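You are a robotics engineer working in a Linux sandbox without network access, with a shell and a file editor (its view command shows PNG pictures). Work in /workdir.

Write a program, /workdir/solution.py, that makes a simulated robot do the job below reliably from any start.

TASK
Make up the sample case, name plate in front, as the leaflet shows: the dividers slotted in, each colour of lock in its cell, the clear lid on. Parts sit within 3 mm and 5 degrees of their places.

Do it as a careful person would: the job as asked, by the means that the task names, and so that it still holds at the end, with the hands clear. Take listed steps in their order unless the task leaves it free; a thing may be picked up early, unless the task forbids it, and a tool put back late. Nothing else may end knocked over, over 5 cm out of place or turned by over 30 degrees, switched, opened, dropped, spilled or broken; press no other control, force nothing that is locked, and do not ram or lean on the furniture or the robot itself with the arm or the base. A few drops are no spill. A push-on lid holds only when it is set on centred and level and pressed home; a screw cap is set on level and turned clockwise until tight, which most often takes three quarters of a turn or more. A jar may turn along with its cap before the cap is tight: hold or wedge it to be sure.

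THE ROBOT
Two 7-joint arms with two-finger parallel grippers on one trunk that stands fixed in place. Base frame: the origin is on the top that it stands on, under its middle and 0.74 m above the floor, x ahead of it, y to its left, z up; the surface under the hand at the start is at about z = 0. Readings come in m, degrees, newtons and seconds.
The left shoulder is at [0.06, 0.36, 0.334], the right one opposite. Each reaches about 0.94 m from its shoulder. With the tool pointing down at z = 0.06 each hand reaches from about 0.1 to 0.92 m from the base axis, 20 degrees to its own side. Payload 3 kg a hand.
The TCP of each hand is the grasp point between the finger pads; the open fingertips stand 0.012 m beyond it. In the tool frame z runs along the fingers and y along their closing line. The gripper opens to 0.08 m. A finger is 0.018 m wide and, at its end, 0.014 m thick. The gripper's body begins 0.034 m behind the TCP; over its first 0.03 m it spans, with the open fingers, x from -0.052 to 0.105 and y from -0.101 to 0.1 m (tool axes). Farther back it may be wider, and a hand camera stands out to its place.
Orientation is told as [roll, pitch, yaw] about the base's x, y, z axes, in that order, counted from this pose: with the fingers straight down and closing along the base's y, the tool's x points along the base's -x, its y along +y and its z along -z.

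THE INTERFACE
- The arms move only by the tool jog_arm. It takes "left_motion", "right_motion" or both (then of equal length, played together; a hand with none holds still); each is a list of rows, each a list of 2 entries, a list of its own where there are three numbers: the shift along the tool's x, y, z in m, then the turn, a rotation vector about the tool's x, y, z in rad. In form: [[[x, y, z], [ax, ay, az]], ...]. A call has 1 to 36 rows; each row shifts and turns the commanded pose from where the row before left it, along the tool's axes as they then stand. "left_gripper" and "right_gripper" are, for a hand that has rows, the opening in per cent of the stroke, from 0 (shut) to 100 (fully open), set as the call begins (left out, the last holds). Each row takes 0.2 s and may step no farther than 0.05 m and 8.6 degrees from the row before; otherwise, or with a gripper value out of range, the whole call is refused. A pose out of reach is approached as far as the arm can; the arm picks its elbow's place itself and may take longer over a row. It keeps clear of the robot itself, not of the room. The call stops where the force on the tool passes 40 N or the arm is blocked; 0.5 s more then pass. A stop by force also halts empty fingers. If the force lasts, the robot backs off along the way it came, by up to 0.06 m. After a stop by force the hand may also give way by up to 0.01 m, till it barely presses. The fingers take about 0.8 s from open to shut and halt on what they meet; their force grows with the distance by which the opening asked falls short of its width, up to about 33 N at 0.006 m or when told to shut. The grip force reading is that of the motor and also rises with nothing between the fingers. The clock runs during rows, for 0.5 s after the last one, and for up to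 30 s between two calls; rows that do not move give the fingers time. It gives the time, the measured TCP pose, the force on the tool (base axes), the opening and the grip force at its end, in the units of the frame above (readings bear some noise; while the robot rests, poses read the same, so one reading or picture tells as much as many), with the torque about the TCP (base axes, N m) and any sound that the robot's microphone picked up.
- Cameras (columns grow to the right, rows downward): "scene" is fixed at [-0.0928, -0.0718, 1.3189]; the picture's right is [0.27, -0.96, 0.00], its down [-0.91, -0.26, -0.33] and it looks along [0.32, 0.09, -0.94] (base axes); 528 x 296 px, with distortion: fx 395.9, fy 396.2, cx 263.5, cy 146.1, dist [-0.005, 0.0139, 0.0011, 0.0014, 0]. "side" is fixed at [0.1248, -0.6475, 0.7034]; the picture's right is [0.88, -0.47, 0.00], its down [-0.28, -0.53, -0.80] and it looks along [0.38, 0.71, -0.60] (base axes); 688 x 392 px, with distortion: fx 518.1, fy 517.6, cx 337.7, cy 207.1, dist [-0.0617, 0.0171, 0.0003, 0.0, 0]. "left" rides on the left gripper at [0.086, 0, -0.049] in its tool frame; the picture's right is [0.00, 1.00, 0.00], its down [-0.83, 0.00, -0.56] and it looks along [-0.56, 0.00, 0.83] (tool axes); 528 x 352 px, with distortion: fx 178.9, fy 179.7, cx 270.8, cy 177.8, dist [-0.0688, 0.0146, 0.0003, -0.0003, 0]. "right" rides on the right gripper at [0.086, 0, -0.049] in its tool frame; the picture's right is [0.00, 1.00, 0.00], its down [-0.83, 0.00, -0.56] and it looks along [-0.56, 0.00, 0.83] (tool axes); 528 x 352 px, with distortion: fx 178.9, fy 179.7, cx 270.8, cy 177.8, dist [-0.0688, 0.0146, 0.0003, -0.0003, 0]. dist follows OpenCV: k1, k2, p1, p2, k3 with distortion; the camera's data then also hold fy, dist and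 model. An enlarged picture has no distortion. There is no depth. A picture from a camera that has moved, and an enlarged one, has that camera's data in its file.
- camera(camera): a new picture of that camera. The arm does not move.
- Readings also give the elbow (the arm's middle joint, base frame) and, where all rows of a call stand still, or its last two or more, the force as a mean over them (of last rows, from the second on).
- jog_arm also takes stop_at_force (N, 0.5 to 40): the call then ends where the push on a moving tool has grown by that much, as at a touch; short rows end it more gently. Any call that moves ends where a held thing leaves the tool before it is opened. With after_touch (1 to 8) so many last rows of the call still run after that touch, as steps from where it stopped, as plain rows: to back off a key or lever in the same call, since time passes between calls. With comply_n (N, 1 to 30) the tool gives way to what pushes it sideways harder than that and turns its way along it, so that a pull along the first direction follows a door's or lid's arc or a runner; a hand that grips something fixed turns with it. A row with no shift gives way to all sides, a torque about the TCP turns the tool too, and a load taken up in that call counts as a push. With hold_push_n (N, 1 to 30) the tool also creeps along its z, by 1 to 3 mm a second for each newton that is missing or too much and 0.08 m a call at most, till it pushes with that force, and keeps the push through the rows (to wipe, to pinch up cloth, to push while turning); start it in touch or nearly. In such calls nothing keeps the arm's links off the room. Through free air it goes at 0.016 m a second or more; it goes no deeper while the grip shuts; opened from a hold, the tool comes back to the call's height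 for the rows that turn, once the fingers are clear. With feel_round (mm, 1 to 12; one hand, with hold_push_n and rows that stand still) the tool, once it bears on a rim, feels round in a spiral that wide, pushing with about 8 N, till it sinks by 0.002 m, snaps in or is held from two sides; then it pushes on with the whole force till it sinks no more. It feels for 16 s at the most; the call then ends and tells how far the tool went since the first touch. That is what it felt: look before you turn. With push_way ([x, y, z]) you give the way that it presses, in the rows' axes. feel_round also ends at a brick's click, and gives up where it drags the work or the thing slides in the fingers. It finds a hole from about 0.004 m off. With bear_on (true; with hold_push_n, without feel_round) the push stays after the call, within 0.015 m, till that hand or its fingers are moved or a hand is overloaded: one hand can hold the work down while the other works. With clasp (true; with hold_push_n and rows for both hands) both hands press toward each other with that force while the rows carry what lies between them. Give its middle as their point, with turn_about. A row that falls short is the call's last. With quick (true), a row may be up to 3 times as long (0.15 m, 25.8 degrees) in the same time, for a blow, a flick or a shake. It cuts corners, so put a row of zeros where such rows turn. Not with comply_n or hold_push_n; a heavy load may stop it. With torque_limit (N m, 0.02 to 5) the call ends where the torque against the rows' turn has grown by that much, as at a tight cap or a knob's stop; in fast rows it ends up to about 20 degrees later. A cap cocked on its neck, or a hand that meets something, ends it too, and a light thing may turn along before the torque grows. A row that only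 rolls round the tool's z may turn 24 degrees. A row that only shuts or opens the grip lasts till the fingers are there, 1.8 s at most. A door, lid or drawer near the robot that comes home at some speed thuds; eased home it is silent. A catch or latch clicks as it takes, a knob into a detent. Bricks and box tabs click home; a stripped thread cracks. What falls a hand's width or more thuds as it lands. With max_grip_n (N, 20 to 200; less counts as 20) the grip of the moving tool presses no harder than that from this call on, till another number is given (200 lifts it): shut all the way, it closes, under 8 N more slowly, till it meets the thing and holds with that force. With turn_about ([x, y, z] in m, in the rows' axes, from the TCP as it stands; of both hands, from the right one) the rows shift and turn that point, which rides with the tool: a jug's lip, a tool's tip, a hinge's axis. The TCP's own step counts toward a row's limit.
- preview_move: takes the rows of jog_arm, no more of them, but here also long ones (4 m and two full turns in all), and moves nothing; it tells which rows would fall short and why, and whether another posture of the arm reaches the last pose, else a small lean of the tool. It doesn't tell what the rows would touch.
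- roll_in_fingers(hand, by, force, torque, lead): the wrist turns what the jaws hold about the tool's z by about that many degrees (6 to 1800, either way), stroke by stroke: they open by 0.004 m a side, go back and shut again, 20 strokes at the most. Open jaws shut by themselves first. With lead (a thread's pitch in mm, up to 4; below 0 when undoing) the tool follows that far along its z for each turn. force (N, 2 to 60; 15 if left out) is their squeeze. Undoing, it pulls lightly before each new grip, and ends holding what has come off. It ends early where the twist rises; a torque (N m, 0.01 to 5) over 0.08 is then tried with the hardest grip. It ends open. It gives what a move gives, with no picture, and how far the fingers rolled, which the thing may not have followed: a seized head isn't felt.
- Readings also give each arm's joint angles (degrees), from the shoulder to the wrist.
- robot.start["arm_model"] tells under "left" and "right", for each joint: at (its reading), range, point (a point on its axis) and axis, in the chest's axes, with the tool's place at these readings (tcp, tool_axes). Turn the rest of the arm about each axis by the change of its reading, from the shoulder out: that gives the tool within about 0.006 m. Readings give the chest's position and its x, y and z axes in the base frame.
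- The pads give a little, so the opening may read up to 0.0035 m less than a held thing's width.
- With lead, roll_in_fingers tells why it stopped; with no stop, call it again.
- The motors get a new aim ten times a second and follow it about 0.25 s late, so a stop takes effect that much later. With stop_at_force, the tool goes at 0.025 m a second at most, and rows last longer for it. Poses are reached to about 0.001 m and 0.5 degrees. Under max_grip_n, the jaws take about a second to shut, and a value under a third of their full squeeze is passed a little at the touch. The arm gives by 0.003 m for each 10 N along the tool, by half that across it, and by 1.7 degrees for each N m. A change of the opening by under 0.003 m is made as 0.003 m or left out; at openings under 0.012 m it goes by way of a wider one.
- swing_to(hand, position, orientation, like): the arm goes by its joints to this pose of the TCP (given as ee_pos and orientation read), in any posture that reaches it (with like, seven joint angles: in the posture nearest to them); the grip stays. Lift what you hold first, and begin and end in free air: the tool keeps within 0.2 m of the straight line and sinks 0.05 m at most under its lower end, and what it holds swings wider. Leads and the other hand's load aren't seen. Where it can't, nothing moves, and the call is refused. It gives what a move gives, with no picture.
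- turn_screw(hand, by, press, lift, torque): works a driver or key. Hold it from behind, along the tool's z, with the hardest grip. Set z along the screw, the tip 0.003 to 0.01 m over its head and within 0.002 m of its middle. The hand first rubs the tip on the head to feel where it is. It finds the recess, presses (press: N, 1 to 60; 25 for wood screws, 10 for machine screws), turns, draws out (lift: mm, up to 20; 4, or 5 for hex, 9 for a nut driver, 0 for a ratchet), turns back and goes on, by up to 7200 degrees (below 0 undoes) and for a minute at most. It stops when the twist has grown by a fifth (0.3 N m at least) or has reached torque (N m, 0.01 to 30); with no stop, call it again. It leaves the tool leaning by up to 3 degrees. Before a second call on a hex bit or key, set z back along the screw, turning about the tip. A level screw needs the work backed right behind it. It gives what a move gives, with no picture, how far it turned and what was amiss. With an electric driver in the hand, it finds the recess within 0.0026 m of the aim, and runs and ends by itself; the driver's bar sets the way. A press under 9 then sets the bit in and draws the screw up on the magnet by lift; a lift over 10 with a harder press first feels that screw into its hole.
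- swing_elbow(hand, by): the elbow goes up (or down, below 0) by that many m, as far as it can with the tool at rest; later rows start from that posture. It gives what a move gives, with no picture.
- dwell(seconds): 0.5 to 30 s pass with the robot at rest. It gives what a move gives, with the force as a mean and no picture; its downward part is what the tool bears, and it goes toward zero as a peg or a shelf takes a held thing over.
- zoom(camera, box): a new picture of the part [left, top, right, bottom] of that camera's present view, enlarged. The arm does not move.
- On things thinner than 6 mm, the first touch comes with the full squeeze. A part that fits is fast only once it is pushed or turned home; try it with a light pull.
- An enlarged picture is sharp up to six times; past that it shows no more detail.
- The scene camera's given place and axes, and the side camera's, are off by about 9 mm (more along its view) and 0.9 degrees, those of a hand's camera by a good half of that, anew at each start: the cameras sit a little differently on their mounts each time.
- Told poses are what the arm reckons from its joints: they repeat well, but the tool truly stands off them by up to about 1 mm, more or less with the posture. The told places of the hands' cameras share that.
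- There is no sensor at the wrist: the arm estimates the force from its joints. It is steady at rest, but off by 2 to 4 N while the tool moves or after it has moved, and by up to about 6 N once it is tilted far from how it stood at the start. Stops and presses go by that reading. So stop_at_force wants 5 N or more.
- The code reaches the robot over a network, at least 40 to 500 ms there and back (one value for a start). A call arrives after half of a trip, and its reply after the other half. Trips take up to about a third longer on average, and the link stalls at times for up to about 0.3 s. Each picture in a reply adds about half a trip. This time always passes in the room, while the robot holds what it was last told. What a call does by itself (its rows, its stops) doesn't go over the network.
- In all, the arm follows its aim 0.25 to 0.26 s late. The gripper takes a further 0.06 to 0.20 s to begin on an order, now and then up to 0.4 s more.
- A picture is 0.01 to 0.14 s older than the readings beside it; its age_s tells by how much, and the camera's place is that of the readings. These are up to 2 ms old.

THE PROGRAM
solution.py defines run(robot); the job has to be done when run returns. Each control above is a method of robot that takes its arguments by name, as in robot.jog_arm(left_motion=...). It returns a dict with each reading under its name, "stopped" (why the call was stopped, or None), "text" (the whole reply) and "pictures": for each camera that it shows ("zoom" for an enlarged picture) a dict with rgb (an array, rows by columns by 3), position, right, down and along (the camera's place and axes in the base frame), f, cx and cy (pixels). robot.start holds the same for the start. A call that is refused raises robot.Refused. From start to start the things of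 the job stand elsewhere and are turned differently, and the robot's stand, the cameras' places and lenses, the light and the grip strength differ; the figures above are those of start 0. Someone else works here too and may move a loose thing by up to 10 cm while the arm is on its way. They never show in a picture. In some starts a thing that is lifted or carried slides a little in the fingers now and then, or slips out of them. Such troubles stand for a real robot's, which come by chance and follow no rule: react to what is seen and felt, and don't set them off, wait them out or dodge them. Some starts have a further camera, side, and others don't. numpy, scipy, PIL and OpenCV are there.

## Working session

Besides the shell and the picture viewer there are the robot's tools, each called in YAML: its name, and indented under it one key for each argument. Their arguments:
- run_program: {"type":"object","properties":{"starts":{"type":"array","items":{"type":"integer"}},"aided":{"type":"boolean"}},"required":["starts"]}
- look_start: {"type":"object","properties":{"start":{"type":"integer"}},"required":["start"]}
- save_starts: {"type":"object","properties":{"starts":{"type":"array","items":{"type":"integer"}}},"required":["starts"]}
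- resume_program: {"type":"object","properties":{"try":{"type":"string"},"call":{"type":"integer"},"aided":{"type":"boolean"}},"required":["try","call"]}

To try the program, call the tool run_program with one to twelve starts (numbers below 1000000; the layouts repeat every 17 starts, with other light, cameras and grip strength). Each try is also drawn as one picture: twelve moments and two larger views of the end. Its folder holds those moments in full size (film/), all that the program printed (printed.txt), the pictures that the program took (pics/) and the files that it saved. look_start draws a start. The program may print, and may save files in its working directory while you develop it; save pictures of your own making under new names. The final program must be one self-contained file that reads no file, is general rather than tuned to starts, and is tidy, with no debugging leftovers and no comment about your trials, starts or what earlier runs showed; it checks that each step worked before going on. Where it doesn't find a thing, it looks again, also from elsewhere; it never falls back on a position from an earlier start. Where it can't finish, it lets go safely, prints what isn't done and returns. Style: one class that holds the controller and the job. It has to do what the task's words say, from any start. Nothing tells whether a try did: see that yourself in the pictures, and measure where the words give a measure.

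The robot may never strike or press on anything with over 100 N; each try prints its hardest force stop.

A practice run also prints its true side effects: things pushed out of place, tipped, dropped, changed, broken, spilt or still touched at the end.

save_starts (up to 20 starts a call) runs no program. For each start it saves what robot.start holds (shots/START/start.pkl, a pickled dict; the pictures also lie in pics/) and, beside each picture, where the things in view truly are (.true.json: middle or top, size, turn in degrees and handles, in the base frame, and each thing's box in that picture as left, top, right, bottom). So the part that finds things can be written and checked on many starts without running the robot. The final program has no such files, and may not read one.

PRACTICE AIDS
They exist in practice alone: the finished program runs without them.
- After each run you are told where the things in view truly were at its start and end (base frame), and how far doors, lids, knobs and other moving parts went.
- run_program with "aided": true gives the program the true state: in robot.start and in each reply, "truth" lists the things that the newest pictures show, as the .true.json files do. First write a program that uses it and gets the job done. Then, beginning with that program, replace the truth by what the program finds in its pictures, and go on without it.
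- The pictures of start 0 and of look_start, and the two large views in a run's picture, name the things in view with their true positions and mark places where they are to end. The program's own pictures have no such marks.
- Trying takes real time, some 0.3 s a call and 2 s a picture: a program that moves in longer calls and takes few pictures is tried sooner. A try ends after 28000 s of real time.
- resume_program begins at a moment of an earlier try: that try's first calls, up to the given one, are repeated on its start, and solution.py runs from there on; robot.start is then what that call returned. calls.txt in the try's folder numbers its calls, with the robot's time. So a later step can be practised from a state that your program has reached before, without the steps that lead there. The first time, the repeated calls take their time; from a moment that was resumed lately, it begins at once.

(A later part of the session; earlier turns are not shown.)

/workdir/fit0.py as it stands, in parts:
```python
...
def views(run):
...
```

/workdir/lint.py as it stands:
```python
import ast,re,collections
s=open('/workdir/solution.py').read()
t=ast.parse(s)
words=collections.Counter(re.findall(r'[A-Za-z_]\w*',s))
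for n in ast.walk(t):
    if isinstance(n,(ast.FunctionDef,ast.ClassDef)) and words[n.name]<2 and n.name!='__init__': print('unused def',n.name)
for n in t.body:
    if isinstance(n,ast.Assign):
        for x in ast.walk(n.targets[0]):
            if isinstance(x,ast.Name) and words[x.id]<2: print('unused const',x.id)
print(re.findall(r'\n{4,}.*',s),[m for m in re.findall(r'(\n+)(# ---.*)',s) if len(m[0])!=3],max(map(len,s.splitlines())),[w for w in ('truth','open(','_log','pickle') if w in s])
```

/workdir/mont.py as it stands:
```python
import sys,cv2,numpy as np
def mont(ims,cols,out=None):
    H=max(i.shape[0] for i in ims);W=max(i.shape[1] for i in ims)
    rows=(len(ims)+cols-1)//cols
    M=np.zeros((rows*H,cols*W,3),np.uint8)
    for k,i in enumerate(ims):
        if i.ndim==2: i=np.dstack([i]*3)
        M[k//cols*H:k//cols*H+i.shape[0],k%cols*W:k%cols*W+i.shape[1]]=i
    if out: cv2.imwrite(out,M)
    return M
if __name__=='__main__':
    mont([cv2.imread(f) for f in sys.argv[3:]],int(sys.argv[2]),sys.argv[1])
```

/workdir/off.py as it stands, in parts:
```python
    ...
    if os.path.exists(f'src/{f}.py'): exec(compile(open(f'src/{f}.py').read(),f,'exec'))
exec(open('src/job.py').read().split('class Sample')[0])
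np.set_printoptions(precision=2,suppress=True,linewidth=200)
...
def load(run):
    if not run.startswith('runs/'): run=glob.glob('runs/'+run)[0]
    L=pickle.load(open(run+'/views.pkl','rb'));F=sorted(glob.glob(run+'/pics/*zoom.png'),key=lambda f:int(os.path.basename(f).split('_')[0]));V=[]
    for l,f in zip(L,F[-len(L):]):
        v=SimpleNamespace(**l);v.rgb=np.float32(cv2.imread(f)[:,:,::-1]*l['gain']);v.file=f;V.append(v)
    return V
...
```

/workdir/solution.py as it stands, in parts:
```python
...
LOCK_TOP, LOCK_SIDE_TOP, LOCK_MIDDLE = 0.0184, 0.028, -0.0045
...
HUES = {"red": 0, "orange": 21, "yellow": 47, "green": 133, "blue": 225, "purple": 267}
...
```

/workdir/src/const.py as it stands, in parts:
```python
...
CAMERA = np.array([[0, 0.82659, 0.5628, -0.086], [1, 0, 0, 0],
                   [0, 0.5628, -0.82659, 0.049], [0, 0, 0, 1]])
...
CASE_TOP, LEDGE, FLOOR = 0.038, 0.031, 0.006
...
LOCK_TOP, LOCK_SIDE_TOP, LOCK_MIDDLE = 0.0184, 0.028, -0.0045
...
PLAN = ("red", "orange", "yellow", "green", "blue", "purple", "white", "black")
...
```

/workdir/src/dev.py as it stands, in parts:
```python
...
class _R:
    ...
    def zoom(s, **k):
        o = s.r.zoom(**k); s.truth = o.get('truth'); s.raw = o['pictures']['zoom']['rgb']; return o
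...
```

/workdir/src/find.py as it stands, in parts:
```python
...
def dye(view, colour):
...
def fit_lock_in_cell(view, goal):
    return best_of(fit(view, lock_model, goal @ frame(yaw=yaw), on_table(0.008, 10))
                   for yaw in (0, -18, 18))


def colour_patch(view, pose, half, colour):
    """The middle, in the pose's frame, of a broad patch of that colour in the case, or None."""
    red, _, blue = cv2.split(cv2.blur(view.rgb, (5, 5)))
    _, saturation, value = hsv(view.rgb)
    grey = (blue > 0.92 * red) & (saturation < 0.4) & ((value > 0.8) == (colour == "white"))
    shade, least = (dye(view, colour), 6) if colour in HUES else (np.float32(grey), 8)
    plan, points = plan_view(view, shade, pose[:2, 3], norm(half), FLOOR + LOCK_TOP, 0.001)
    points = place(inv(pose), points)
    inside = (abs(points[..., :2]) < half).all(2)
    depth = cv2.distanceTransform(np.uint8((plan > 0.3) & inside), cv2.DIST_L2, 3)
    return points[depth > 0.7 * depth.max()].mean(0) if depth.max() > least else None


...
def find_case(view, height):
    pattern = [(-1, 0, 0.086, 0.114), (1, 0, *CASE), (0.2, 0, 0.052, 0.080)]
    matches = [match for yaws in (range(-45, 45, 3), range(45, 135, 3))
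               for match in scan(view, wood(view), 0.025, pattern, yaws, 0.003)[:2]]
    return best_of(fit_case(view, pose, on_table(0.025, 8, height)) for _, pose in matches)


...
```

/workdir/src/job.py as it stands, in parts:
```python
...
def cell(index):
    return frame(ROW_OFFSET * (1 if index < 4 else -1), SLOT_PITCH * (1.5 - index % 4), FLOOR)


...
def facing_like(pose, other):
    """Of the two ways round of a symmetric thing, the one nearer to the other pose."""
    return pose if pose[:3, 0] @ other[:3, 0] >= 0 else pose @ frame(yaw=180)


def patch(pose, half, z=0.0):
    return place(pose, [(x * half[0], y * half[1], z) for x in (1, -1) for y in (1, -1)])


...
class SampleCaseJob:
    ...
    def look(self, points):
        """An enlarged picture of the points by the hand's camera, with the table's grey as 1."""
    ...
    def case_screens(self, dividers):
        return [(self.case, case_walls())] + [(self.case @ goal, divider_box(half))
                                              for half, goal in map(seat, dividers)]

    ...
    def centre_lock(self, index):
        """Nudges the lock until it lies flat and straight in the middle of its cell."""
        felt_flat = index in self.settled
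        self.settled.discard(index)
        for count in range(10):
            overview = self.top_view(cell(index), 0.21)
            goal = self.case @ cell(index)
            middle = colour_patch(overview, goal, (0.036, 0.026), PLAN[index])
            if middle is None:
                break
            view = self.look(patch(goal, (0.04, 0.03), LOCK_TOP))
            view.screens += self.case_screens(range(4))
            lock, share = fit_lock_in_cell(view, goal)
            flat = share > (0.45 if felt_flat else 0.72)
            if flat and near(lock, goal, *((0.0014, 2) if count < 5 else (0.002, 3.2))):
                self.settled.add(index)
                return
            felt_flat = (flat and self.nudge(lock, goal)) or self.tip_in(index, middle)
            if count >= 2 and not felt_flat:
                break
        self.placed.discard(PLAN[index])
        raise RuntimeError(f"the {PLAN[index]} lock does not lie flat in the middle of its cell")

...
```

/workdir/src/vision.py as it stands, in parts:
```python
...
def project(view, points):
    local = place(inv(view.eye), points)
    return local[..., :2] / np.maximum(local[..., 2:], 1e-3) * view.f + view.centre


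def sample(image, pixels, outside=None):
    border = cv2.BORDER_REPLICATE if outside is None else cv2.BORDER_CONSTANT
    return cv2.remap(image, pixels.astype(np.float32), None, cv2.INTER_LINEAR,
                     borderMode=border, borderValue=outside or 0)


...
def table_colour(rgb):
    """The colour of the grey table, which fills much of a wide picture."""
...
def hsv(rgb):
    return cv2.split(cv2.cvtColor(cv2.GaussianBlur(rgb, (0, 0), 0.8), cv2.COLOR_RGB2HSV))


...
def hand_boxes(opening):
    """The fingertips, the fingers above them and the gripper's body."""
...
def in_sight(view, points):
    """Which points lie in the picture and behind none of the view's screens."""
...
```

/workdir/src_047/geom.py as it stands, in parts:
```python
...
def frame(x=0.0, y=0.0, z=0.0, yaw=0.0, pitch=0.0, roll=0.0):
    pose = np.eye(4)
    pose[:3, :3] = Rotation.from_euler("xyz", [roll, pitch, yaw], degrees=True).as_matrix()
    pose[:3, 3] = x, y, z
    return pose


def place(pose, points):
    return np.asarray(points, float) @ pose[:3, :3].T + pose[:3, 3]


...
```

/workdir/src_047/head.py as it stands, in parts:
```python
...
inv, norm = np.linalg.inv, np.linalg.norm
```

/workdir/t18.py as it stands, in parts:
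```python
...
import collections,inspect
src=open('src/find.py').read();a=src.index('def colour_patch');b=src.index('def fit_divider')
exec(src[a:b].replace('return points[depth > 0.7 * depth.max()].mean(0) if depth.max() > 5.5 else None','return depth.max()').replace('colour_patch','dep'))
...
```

View /workdir/v/a.png

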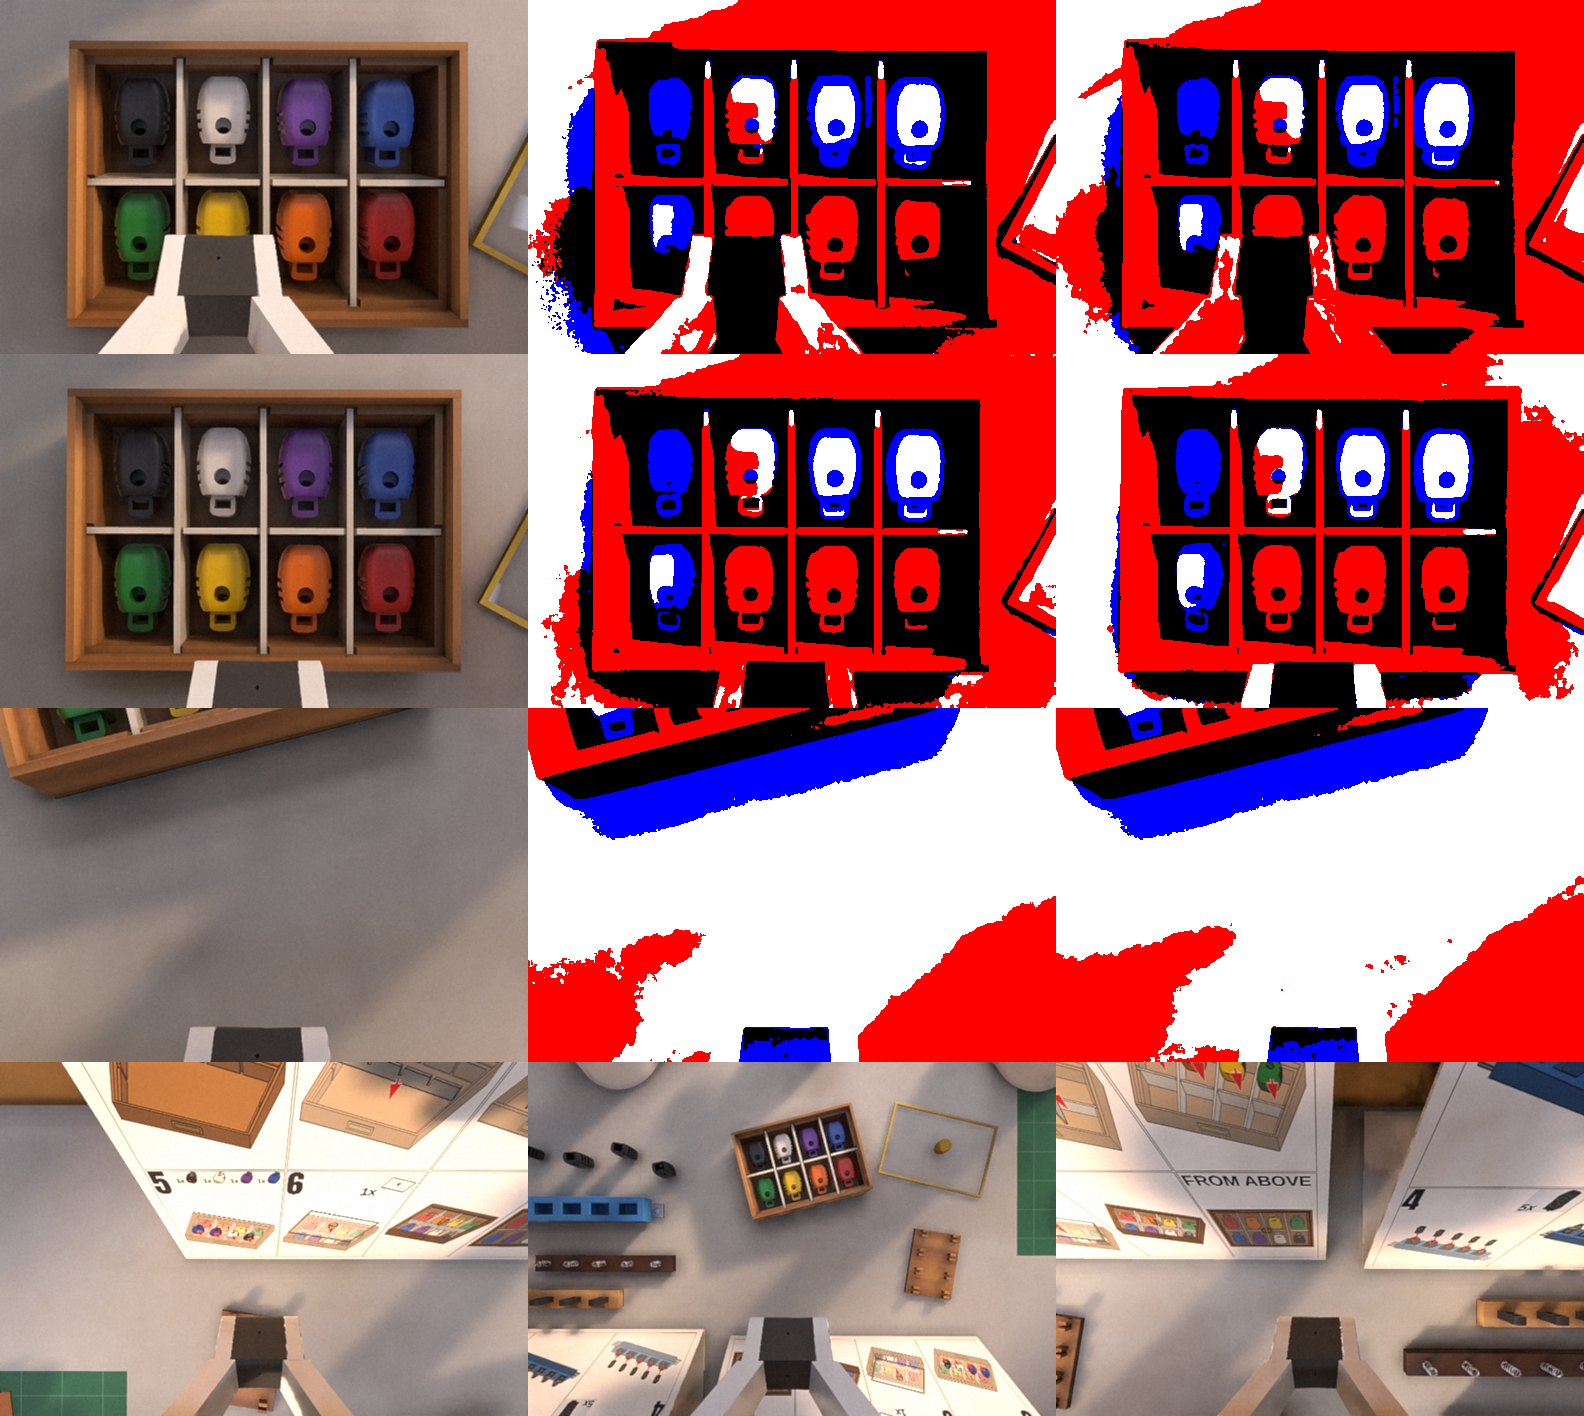

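```bash
cd /workdir && cat > t59.py <<'E'
exec(open('off.py').read().split("if __name__")[0])
import json
from multiprocessing import Pool
cv2.setNumThreads(1)
def one(run):
    F=sorted(glob.glob(run+'/pics/*zoom.png'),key=lambda f:int(os.path.basename(f).split('_')[0]));J=[json.load(open(f[:-3]+'json')) for f in F]
    ld=lambda f: cv2.imread(f)[...,::-1].astype(np.float32);Ws=[table_colour(ld(F[k])) for k in (0,6)]
    T=[(f,p) for f,p in zip(F,J) if abs(p['position'][2]-.21)<.003 and p['along'][2]<-.99 and p['f']<450];out=[]
    for j,(f,p) in enumerate(T):
        if 3<j<len(T)-8: continue
        c=[]
        for W in Ws:
            rgb=np.float32(ld(f)/W);_,s,v=hsv(rgb);g=(s<.1)&(v>.5);c.append((g.mean(),np.float32(rgb/np.median(rgb[g],0)) if g.mean()>.08 else rgb))
        rgb=max(c,key=lambda k:k[0])[1]
        eye=np.eye(4);eye[:3,:3]=np.array([p['right'],p['down'],p['along']]).T;eye[:3,3]=p['position']
        V=SimpleNamespace(rgb=rgb,eye=eye,hand=eye@inv(CAMERA),f=p['f'],centre=np.array([p['cx'],p['cy']]),area=(eye[:2,3],.1));V.screens=[(V.hand,hand_boxes(0.004))]
        case,q=find_case(V,.006)
        if q<.6: continue
        case=facing_like(case,frame());e=place(inv(case),eye[:3,3]);k=int(np.argmin([norm(cell(i)[:2,3]-e[:2]) for i in range(8)]))
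        x,y=np.meshgrid(np.arange(-66,67)/1000,np.arange(-94,95)/1000,indexing='ij');P=place(case,np.dstack([x,y,0*x+FLOOR+LOCK_TOP]))
        V.screens=[(V.hand@frame(-.004),hand_boxes(0))]
        out.append((run,f,j>=len(T)-8,k,np.float16(sample(cv2.blur(rgb,(3,3)),project(V,P))),in_sight(V,P.reshape(-1,3)).reshape(x.shape)))
    return out
runs=[r for r in sorted(glob.glob('runs/0[3-6]*')) if not os.path.exists(r+'/views.pkl') and 'made up' in open(r+'/printed.txt').read()]
print(len(runs));R=sum(Pool(2).map(one,runs),[]);pickle.dump(R,open('t59.pkl','wb'));print(len(R))
E
time python3 t59.py
```

```text
70
Still running in the background as job /tmp/bash_jobs.1000/b6230b477b12 (pid 13495).
```

```bash
cd /workdir && cat /tmp/bash_jobs.1000/b6230b477b12/std*; cat > t60.py <<'E'
exec(open('off.py').read().split("if __name__")[0])
R=pickle.load(open('t59.pkl','rb'))
x,y=np.meshgrid(np.arange(-66,67)/1000,np.arange(-94,95)/1000,indexing='ij');XY=np.dstack([x,y])
rules={}
for r in (.92,.88,.85,.8,.75,.7):
    rules[6,f'white br>{r}']=lambda c,s,v,r=r:(c[...,2]>r*c[...,0])&(s<.4)&(v>.8)
for r in (.92,.88,.85,.8):
    rules[7,f'black br>{r}']=lambda c,s,v,r=r:(c[...,2]>r*c[...,0])&(s<.4)&(v<.8)
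for k in range(6): rules[k,PLAN[k]]=lambda c,s,v,k=k:dye(SimpleNamespace(rgb=c),PLAN[k])>.3
D={n:[] for n in rules}
for run,f,full,k,c,seen in R:
    c=np.float32(c);_,s,v=hsv(c)
    for (i,n),rule in rules.items():
        d=cv2.distanceTransform(np.pad(np.uint8(rule(c,s,v)&seen),1),cv2.DIST_L2,3)[1:-1,1:-1];own=(abs(XY-cell(i)[:2,3])<(.03,.02)).all(2)
        D[i,n].append((d[own].max() if full and (k==i or (i>5 and k>4 and seen[own].all())) else np.nan,d[~own].max() if full else (d.max() if i>5 else 0)))
for n,A in D.items():
    A=np.array(A);o=np.argsort(A[:,0])[:3];print(n[1].ljust(15),'own',np.isfinite(A[:,0]).sum(),np.sort(A[:,0])[:6],[R[j][0][5:] for j in o],'else',np.quantile(A[:,1],[.9,.98,1]))
E
python3 t60.py
```

```text
real	22m8.805s
user	35m38.225s
sys	0m13.046s
70
733
white br>0.92   own 162 [0.   1.91 1.91 1.91 1.91 1.91] ['035_start91', '064_start135', '047_start107'] else [10.51 15.62 22.92]
white br>0.88   own 162 [1.91 1.91 1.91 1.91 1.91 1.91] ['047_start102', '047_start106', '047_start107'] else [10.51 15.81 22.92]
white br>0.85   own 162 [1.91 1.91 1.91 1.91 1.91 1.91] ['047_start102', '047_start106', '047_start107'] else [10.51 15.81 22.92]
white br>0.8    own 162 [1.91 1.91 1.91 1.91 1.91 1.91] ['047_start102', '047_start106', '047_start107'] else [10.51 15.81 22.92]
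white br>0.75   own 162 [1.91 1.91 1.91 1.91 1.91 1.91] ['047_start102', '047_start106', '047_start107'] else [10.51 15.89 22.92]
white br>0.7    own 162 [1.91 1.91 1.91 1.91 1.91 1.91] ['047_start102', '047_start106', '047_start107'] else [10.51 16.24 22.92]
black br>0.92   own 167 [0.95 0.95 0.95 0.95 1.91 2.74] ['068_start160', '064_start130', '064_start127'] else [ 6.68 12.41 13.37]
black br>0.88   own 167 [0.95 0.95 0.95 0.95 1.91 2.74] ['064_start130', '064_start127', '035_start97'] else [ 6.68 12.56 14.32]
black br>0.85   own 167 [0.95 0.95 1.37 1.91 1.91 2.74] ['064_start127', '064_start130', '035_start97'] else [ 6.68 13.12 14.32]
black br>0.8    own 167 [0.95 1.91 1.91 1.91 2.74 2.87] ['064_start127', '064_start130', '035_start97'] else [ 7.49 13.37 15.15]
red             own 56 [0. 0. 0. 0. 0. 0.] ['047_start106', '051_start116', '035_start100'] else [ 1.91 14.32 15.69]
orange          own 56 [0.   0.   5.06 7.39 7.39 7.8 ] ['035_start97', '064_start137', '068_start157'] else [ 5.7  11.46 12.41]
yellow          own 54 [0.   0.   0.   0.   6.68 7.39] ['035_start99', '068_start155', '047_start110'] else [ 5.01 15.15 16.24]
green           own 69 [0. 0. 0. 0. 0. 0.] ['035_start93', '064_start137', '064_start137'] else [ 0.   11.46 13.37]
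blue            own 65 [0. 0. 0. 0. 0. 0.] ['068_start163', '064_start130', '047_start108'] else [ 0.   14.32 15.28]
purple          own 59 [0.   0.   0.   0.   2.32 2.87] ['035_start97', '051_start117', '068_start160'] else [ 1.91 13.37 14.32]
```

```bash
cd /workdir && cat > t60.py <<'E'
exec(open('off.py').read().split("if __name__")[0])
R=pickle.load(open('t59.pkl','rb'))
x,y=np.meshgrid(np.arange(-66,67)/1000,np.arange(-94,95)/1000,indexing='ij');XY=np.dstack([x,y])
own=[(abs(XY-cell(i)[:2,3])<(.03,.02)).all(2) for i in range(8)];core=[(abs(XY-cell(i)[:2,3]+[.009,0])<(.004,.004)).all(2) for i in range(8)]
dist=lambda m:cv2.distanceTransform(np.pad(np.uint8(m),1),cv2.DIST_L2,3)[1:-1,1:-1]
rules={}
for r in (.92,.88,.85,.8,.75,.7):
    rules[6,f'white br>{r}']=lambda c,s,v,r=r:(c[...,2]>r*c[...,0])&(s<.4)&(v>.8)
for r in (.92,.88,.85,.8):
    rules[7,f'black br>{r}']=lambda c,s,v,r=r:(c[...,2]>r*c[...,0])&(s<.4)&(v<.8)
for k in range(6): rules[k,PLAN[k]]=lambda c,s,v,k=k:dye(SimpleNamespace(rgb=c),PLAN[k])>.3
D={n:[] for n in rules};G=[]
for r in R:
    run,f,full,k,c,seen=r
    c=np.float32(c);_,s,v=cv2.split(cv2.cvtColor(c,cv2.COLOR_RGB2HSV))
    if not all(dist(rules[i,PLAN[i]](c,s,v))[core[i]].max()>9 for i in ((4,5) if full and k>3 else (0,))): continue
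    G.append(r)
    for (i,n),rule in rules.items():
        d=dist(rule(c,s,v)&seen)
        D[i,n].append((d[own[i]].max() if full and (k==i or (i>5 and k>4 and seen[own[i]].all())) else np.nan,d[~own[i]].max() if full else (d.max() if i>5 else 0)))
I=[];print(len(G))
for n,A in D.items():
    A=np.array(A);o=np.argsort(A[:,0])[:3];print(n[1].ljust(15),'own',np.isfinite(A[:,0]).sum(),np.sort(A[:,0])[:6],'else',np.quantile(A[:,1],[.9,.98]),np.sort(A[:,1])[-4:])
    if n[1] in ('white br>0.75','black br>0.88','orange','yellow'):
        for j in list(o)+list(np.argsort(-A[:,1])[:2]):
            im=cv2.resize(np.uint8(np.clip(np.float32(G[j][4])[...,::-1]*150,0,255)),None,fx=1.7,fy=1.7);cv2.putText(im,n[1][:6]+G[j][0][5:],(2,12),0,.4,(0,0,255));I.append(im)
mont(I,5,'v/a.png')
E
python3 t60.py
```

```text
623
white br>0.92   own 145 [ 7.39  8.88  9.59 10.51 10.51 10.51] else [2.87 6.38] [6.68 6.85 6.85 7.1 ]
white br>0.88   own 145 [10.51 10.51 10.51 10.51 10.51 10.51] else [2.87 6.38] [6.68 6.85 6.85 7.1 ]
white br>0.85   own 145 [10.51 10.51 10.51 10.51 10.51 10.51] else [3.28 6.38] [6.68 6.85 6.85 7.1 ]
white br>0.8    own 145 [10.51 10.51 10.51 10.51 10.51 10.51] else [3.28 6.38] [6.68 6.85 6.85 7.1 ]
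white br>0.75   own 145 [10.51 10.51 10.51 10.51 10.51 10.51] else [3.82 6.56] [6.68 6.85 6.85 7.1 ]
white br>0.7    own 145 [10.51 10.51 10.51 10.51 10.51 10.51] else [3.82 6.68] [6.85 6.85 7.1  7.64]
black br>0.92   own 145 [11.46 11.46 11.46 11.46 11.46 11.46] else [5.19 6.68] [6.68 6.97 7.1  7.51]
black br>0.88   own 145 [11.46 11.46 11.46 11.46 11.46 11.46] else [6.68 6.68] [7.39 7.39 7.51 7.51]
black br>0.85   own 145 [11.46 11.75 11.87 11.87 11.87 11.87] else [6.68 6.68] [7.51 7.51 7.51 7.64]
black br>0.8    own 145 [12.04 12.29 12.29 12.41 12.41 12.41] else [6.68 7.1 ] [7.64 7.64 7.64 7.64]
red             own 46 [11.46 11.87 11.87 13.24 13.24 13.37] else [0.95 1.91] [2.74 2.74 2.74 2.87]
orange          own 49 [10.51 10.51 10.51 10.51 10.51 10.51] else [0.   0.95] [5.73 6.02 6.56 6.97]
yellow          own 48 [13.37 13.37 13.37 13.37 13.37 13.37] else [1.91 2.87] [3.82 5.06 5.73 6.14]
green           own 48 [10.51 10.51 10.51 10.51 10.51 10.51] else [0. 0.] [0.   0.95 0.95 1.91]
blue            own 50 [12.41 12.41 12.41 12.41 12.41 12.41] else [0. 0.] [0. 0. 0. 0.]
purple          own 52 [10.92 11.33 11.46 11.46 11.46 11.46] else [0. 0.] [0.   0.95 1.91 1.91]
```

View /workdir/v/a.png

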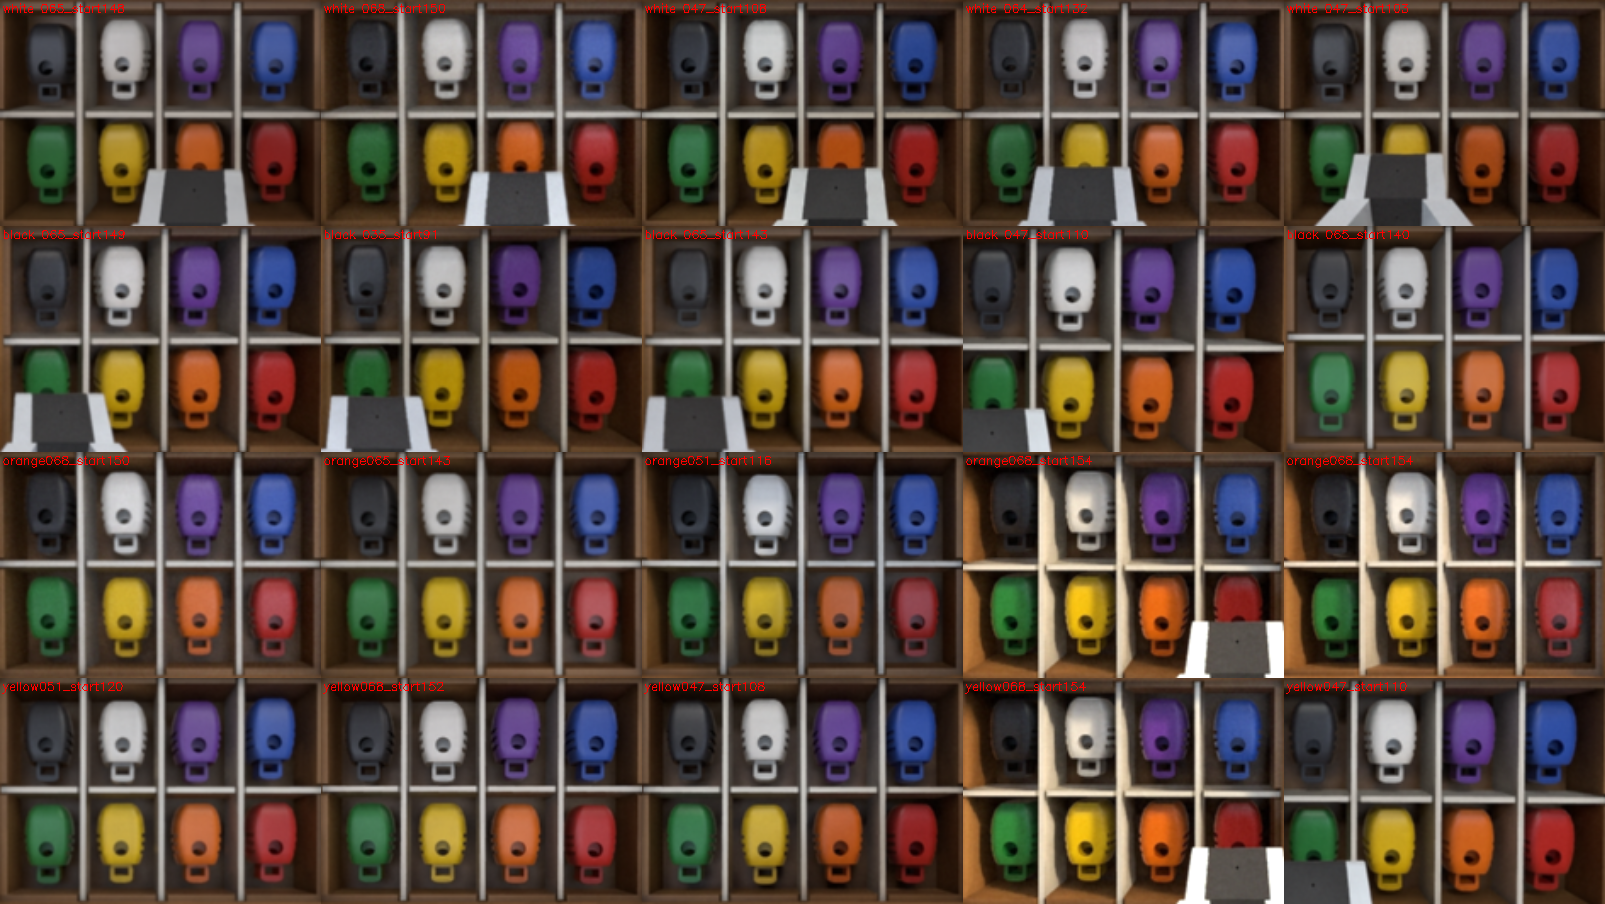

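```bash
cd /workdir && python3 - <<'E'
p='src/find.py';s=open(p).read()
old='''    grey = (blue > 0.92 * red) & (saturation < 0.4) & ((value > 0.8) == (colour == "white"))
    shade, least = (dye(view, colour), 6) if colour in HUES else (np.float32(grey), 8)
'''
new='''    white = colour == "white"
    grey = (blue > (0.75 if white else 0.92) * red) & (saturation < 0.4) & ((value > 0.8) == white)
    shade, least = (dye(view, colour), 7) if colour in HUES else (np.float32(grey), 8)
'''
assert old in s;open(p,'w').write(s.replace(old,new))
p='src/job.py';s=open(p).read()
old='''            middle = colour_patch(overview, goal, (0.036, 0.026), PLAN[index])
            if middle is None:
                break
            view = self.look(patch(goal, (0.04, 0.03), LOCK_TOP))
            view.screens += self.case_screens(range(4))
            lock, share = fit_lock_in_cell(view, goal)
'''
new='''            view = self.look(patch(goal, (0.04, 0.03), LOCK_TOP))
            view.screens += self.case_screens(range(4))
            lock, share = fit_lock_in_cell(view, goal)
            middle = colour_patch(overview, goal, (0.036, 0.026), PLAN[index])
            if middle is None:
                if share <= 0.72:
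                    break
                middle = place(inv(goal) @ lock, (2 * LOCK_MIDDLE, 0, 0))
'''
assert old in s;open(p,'w').write(s.replace(old,new))
E
./build.sh && python3 lint.py && cp solution.py cand_069.py && python3 t57.py
```

```text
1728 solution.py
[] [] 100 []
674
[(('runs/066_start146', 15, 7), True, False), (('runs/066_start146', 19, 7), True, False), (('runs/067_start146', 15, 7), True, False)]
red 80 [0.48 1.76 2.07]
orange 76 [0.28 1.42 2.63]
yellow 88 [0.25 0.4  0.73]
green 78 [0.19 0.39 1.77]
blue 84 [0.22 0.45 5.35]
purple 84 [0.35 0.59 2.02]
white 81 [0.28 0.64 2.11]
black 100 [0.54 2.2  6.73]
```

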